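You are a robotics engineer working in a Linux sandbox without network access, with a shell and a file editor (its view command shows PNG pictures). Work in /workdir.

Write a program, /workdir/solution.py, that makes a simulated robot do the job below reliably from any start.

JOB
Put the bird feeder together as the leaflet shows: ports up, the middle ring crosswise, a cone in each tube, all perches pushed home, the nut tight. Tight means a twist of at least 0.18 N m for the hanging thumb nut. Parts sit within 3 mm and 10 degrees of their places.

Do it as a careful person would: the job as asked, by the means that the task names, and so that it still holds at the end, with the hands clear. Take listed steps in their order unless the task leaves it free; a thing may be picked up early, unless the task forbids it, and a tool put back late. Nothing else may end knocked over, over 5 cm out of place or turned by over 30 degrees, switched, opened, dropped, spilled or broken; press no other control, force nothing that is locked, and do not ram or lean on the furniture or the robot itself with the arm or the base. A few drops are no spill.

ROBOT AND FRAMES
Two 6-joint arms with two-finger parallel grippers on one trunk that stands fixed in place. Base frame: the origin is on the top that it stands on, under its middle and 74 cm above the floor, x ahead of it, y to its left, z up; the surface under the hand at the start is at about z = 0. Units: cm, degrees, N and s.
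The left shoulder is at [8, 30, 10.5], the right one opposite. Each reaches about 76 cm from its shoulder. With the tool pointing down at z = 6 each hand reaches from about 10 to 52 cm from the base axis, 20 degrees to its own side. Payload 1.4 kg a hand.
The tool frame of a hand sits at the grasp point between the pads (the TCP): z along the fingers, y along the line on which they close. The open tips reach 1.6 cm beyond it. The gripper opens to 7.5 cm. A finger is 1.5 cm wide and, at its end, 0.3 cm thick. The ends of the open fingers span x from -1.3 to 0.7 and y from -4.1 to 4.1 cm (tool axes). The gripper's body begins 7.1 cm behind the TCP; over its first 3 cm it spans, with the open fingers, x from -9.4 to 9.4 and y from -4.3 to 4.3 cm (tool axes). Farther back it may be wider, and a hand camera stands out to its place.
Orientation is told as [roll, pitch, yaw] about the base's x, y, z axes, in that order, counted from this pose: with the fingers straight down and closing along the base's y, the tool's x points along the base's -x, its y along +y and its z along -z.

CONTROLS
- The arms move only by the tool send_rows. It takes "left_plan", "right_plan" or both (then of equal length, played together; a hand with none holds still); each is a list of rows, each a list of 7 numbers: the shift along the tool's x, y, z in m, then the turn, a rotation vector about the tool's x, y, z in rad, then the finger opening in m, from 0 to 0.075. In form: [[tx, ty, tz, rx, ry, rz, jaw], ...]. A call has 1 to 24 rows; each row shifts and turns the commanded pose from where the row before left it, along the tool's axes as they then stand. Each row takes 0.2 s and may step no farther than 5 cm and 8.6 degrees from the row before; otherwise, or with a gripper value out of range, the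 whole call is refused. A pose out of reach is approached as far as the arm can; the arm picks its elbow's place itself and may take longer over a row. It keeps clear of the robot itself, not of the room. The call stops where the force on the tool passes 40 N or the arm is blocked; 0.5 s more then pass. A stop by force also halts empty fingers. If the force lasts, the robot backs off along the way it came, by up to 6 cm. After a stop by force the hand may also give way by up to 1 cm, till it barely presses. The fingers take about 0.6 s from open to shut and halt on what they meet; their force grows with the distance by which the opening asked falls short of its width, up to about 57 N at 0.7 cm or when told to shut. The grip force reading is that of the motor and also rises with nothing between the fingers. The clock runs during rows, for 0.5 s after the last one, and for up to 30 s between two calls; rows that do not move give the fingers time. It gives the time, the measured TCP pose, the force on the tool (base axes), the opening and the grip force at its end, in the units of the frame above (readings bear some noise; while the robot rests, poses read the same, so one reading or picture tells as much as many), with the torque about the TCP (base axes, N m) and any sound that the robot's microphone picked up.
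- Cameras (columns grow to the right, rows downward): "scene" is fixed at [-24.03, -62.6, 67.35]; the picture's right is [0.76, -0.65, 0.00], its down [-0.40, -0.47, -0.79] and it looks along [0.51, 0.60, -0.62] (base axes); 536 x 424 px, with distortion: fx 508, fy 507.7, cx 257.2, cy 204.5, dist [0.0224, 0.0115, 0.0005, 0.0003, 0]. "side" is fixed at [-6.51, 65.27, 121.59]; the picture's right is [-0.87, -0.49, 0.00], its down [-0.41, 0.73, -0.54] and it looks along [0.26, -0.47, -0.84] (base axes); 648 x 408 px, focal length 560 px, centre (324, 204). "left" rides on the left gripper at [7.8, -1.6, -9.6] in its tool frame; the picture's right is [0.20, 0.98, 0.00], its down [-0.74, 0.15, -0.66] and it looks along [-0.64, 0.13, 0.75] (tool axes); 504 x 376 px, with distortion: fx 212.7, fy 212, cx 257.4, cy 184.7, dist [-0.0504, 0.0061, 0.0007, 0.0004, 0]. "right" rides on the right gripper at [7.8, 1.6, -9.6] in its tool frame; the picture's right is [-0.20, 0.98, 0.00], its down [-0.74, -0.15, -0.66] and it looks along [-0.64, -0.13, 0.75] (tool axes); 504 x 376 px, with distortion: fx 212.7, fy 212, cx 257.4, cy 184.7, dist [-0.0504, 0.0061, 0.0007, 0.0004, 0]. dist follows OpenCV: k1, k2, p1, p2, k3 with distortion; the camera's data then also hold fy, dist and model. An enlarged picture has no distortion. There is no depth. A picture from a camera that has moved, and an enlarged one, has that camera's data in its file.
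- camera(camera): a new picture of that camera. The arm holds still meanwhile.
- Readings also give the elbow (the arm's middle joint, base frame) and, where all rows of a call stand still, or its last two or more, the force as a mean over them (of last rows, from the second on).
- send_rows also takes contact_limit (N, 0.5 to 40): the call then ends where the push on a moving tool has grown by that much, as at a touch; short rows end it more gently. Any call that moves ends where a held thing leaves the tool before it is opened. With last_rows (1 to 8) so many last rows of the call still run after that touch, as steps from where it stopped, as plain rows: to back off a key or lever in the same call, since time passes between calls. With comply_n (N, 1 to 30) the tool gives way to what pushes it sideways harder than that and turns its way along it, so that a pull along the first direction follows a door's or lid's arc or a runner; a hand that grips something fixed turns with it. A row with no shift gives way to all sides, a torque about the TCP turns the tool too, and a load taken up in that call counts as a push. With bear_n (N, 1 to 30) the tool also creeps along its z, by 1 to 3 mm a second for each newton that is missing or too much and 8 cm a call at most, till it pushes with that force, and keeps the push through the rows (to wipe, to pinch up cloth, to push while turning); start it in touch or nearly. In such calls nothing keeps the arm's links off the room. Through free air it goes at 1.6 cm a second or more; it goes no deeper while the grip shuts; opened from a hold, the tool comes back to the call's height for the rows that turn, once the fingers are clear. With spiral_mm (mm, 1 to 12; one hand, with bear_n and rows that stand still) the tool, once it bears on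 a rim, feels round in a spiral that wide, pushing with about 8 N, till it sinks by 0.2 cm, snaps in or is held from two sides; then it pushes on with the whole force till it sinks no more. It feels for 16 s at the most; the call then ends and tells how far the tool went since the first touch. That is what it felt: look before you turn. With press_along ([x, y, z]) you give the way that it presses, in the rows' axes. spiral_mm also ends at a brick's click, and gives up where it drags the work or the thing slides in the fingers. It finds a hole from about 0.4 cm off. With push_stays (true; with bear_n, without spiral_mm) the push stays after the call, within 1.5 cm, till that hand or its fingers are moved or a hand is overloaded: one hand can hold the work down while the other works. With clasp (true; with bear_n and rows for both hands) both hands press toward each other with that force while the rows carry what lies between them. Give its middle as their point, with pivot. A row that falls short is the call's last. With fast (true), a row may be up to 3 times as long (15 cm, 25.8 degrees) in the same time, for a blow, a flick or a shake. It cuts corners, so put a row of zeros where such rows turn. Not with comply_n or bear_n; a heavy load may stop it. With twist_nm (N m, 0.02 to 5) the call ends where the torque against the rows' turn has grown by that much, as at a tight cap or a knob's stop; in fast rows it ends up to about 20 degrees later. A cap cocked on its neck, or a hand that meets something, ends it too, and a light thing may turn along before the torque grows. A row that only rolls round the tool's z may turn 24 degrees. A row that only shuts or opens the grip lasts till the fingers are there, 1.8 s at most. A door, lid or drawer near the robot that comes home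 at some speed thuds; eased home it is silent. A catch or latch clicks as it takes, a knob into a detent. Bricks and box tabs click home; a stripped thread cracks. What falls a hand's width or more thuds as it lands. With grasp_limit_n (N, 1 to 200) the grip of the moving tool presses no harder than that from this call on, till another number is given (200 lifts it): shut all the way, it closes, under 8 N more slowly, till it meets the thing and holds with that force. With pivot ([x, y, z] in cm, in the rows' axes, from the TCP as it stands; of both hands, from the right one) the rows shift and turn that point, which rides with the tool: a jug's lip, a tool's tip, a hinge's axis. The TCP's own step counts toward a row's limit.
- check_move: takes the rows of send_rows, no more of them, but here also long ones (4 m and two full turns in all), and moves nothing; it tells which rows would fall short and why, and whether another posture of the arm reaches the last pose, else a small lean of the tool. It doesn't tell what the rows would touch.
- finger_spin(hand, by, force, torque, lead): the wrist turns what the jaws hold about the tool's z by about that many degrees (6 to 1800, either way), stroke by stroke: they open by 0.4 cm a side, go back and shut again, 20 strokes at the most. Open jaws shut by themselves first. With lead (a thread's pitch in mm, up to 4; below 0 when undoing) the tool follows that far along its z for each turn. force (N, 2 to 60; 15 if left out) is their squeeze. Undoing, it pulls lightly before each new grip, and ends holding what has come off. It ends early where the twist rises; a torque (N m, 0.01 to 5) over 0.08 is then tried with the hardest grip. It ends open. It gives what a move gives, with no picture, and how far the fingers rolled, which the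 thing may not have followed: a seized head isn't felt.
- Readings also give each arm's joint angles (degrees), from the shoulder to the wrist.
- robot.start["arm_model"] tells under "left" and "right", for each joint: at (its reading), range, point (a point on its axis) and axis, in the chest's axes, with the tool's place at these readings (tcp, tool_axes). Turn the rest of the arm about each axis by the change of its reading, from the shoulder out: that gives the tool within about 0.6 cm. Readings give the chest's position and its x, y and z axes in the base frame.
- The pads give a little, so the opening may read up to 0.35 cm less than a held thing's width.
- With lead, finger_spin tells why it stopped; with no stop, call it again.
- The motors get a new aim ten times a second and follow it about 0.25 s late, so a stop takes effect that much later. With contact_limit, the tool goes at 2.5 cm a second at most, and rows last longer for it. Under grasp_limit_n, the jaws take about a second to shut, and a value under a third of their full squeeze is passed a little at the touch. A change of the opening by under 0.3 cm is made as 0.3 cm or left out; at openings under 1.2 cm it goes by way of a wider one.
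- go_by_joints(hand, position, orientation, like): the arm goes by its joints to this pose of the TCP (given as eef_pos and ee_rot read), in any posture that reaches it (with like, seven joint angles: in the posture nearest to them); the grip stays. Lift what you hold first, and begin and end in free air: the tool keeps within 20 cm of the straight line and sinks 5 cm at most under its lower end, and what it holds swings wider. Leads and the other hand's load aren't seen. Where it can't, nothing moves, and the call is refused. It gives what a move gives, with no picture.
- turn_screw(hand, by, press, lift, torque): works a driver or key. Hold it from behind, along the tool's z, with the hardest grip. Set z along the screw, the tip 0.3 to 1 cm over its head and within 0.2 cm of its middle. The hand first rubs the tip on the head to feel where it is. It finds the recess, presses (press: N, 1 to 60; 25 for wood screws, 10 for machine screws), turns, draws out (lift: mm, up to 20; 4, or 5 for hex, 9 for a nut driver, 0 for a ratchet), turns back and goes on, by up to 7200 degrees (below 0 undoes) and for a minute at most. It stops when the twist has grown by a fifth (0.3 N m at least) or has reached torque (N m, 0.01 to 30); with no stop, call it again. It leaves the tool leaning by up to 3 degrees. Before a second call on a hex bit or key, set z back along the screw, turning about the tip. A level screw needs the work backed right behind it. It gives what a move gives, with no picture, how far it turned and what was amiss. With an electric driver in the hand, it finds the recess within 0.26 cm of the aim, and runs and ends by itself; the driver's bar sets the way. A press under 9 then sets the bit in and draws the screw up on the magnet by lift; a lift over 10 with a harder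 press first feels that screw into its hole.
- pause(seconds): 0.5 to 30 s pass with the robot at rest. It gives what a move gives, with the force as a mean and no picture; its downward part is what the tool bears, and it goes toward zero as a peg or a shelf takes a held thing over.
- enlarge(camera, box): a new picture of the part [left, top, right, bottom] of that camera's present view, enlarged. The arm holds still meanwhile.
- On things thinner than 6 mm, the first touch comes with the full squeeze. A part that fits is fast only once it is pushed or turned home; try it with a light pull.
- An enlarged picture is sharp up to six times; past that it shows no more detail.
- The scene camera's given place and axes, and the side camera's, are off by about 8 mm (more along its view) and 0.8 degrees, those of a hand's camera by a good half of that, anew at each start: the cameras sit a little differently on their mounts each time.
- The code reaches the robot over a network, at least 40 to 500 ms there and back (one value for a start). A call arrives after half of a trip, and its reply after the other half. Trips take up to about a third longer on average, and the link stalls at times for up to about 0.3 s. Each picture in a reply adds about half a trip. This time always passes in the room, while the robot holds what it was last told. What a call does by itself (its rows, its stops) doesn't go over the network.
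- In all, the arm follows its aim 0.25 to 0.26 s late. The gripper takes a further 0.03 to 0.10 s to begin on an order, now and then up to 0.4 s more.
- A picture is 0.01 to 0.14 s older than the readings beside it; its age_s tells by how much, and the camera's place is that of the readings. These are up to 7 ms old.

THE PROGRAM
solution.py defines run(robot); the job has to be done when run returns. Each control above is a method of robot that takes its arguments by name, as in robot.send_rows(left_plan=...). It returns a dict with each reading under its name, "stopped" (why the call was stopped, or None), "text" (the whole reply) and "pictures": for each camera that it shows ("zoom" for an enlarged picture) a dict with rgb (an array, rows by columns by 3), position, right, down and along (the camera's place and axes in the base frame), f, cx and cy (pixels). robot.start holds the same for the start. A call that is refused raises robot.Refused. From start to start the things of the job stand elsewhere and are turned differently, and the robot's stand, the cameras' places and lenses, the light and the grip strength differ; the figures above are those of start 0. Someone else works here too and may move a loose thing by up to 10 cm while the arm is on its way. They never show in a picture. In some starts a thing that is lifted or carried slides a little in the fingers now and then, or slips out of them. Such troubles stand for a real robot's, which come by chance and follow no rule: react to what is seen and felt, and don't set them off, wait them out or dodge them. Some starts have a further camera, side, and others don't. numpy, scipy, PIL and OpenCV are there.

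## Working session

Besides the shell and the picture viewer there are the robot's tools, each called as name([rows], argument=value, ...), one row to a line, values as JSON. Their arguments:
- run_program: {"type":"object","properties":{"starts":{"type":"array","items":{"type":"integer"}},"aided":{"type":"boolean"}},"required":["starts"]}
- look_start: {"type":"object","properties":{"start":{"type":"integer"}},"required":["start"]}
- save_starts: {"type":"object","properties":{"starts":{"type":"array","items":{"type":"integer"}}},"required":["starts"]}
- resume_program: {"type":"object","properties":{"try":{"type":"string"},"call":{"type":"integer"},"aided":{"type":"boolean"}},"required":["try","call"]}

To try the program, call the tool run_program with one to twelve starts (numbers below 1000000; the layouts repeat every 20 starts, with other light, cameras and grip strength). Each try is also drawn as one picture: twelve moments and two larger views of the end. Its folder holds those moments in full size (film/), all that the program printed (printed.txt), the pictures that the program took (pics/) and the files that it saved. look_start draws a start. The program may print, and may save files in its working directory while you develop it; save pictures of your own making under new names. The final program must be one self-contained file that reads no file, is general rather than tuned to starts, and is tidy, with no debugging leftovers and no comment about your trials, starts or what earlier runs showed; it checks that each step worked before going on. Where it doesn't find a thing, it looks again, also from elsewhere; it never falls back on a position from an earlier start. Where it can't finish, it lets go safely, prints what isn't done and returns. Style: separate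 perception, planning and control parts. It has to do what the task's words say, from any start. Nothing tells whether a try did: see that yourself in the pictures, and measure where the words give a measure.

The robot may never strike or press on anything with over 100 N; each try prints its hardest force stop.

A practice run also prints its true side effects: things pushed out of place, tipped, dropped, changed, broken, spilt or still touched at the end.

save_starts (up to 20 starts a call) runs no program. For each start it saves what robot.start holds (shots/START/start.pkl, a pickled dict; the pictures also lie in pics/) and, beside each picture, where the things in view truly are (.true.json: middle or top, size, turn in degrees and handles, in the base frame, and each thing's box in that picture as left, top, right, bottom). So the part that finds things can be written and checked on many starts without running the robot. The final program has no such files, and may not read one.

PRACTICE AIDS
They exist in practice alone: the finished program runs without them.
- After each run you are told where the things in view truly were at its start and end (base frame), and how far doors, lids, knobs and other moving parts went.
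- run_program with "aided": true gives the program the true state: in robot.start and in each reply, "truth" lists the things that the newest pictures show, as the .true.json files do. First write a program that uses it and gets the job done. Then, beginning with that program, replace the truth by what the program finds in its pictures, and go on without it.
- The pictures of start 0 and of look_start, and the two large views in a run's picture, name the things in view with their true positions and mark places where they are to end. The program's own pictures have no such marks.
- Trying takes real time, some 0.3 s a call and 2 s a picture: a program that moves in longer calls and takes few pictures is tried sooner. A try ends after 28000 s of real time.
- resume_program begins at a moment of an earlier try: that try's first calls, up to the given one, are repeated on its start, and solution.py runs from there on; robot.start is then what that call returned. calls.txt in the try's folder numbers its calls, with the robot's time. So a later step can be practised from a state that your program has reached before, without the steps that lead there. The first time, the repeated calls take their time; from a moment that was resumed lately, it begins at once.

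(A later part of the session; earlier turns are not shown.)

View /workdir/dev/check049/last_zoom.png

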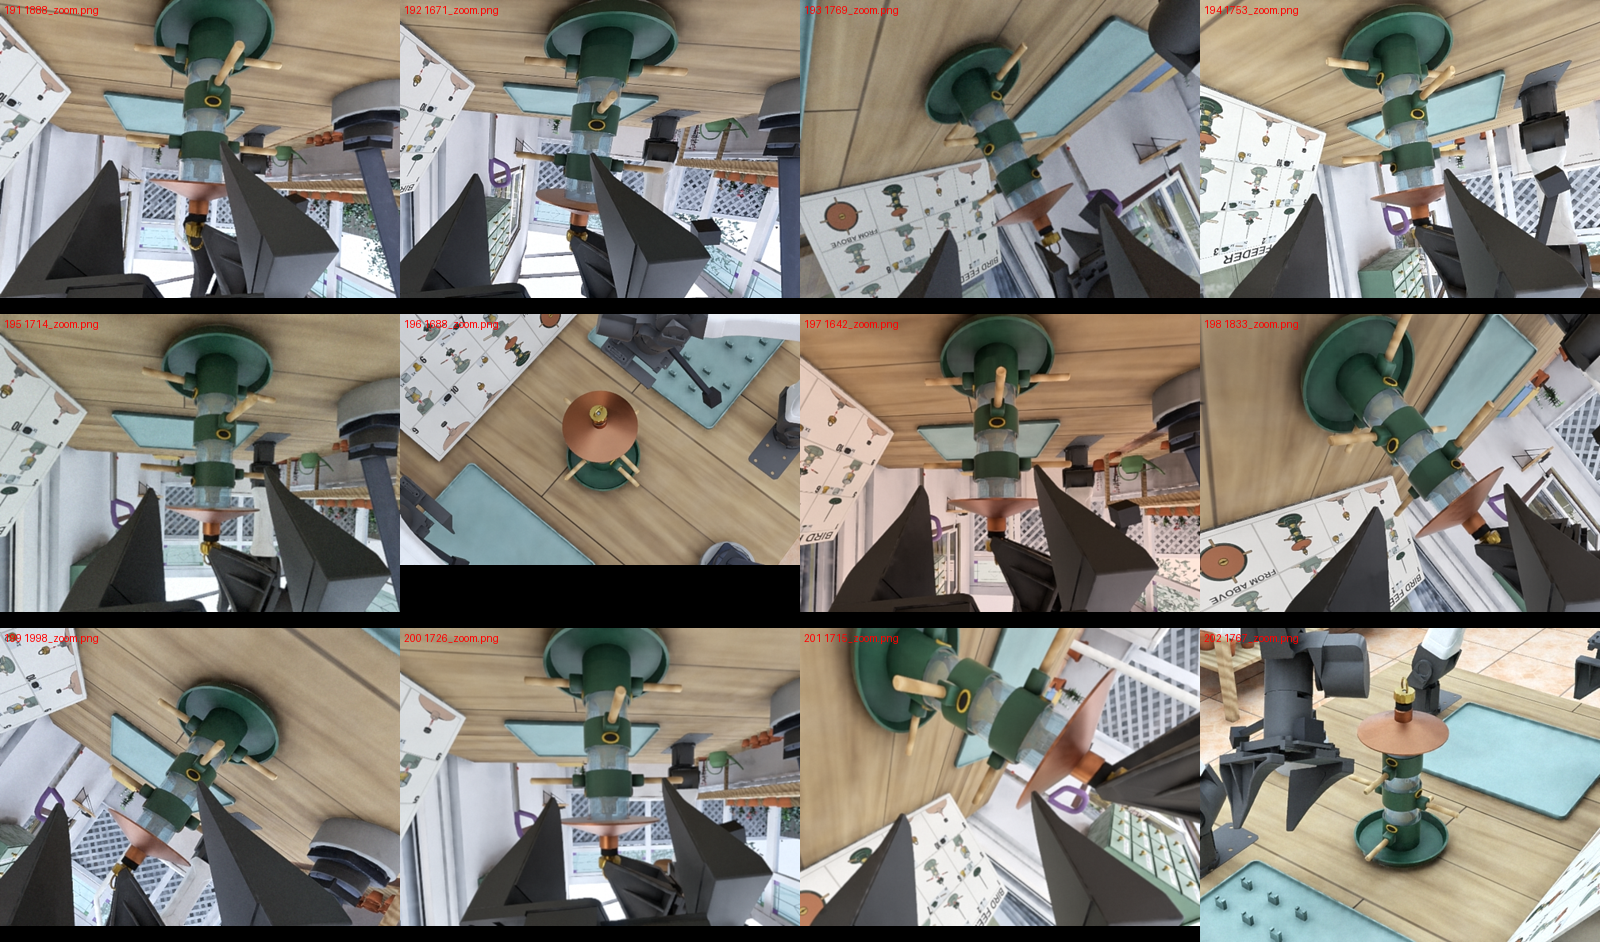

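View /workdir/dev/check049/end.png

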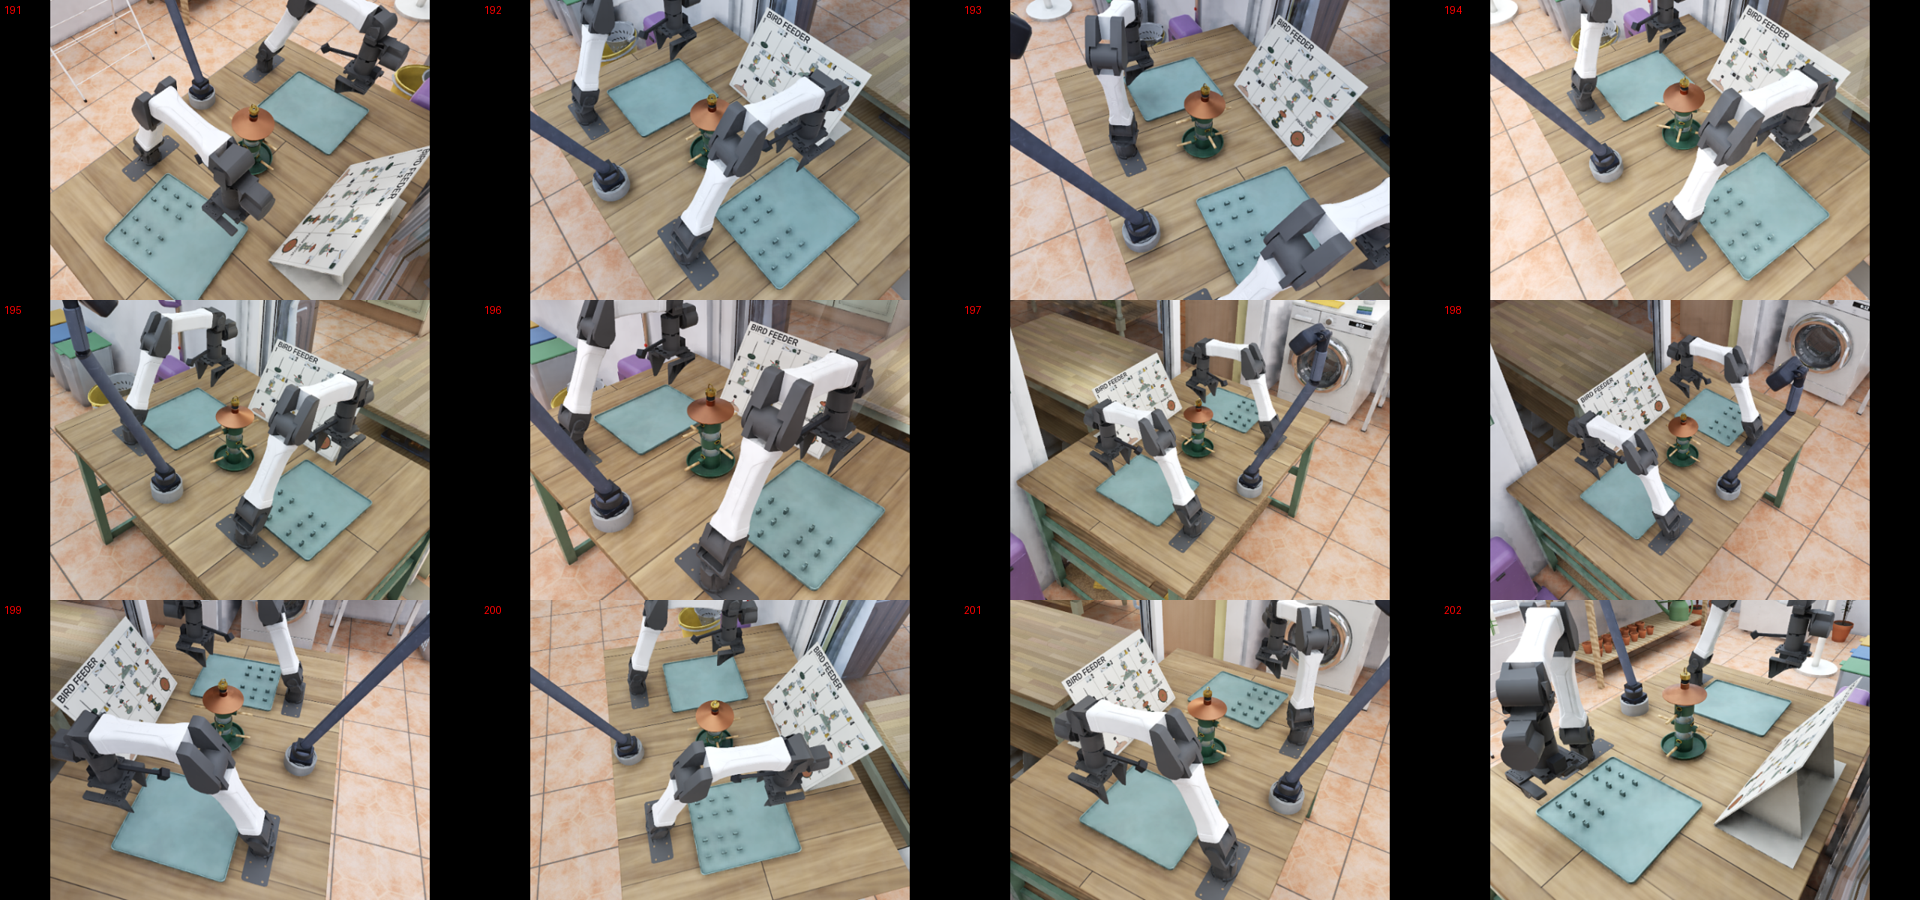

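```bash
cd /workdir && python3 -m py_compile solution.py && wc -l solution.py && for s in $(seq 191 202); do cmp solution.py runs/049_start$s/solution.py || echo differs $s; done; grep -nE "open\(|imread|imwrite|pickle|np\.load|np\.save|truth|DEV|TODO|debug" solution.py | head; grep -n "^import\|^from" solution.py; grep -n "0\.28\|TIGHT" solution.py | head
```

```text
2992 solution.py
1443:    """How far two arms are apart, in truth and by the readings that the robot itself goes by."""
2:import copy
3:import itertools
4:from collections import Counter
5:from contextlib import contextmanager, suppress
6:from dataclasses import dataclass, field, replace
7:from functools import cached_property
9:import cv2
10:import numpy as np
11:from scipy.spatial import cKDTree
12:from scipy.spatial.distance import cdist
13:from scipy.spatial.transform import Rotation
1928:FRICTION_LAG = np.radians([0.1, 0.1, 0.07, 0.25, 0.28, 0.3])
2557:TIGHT = 0.28                            # N m, well over what the nut needs
2700:        for least in (0.28, 0, 0, 0):
2824:        tight = arm.swing(spot, degrees, 25, twist_nm=TIGHT)
```

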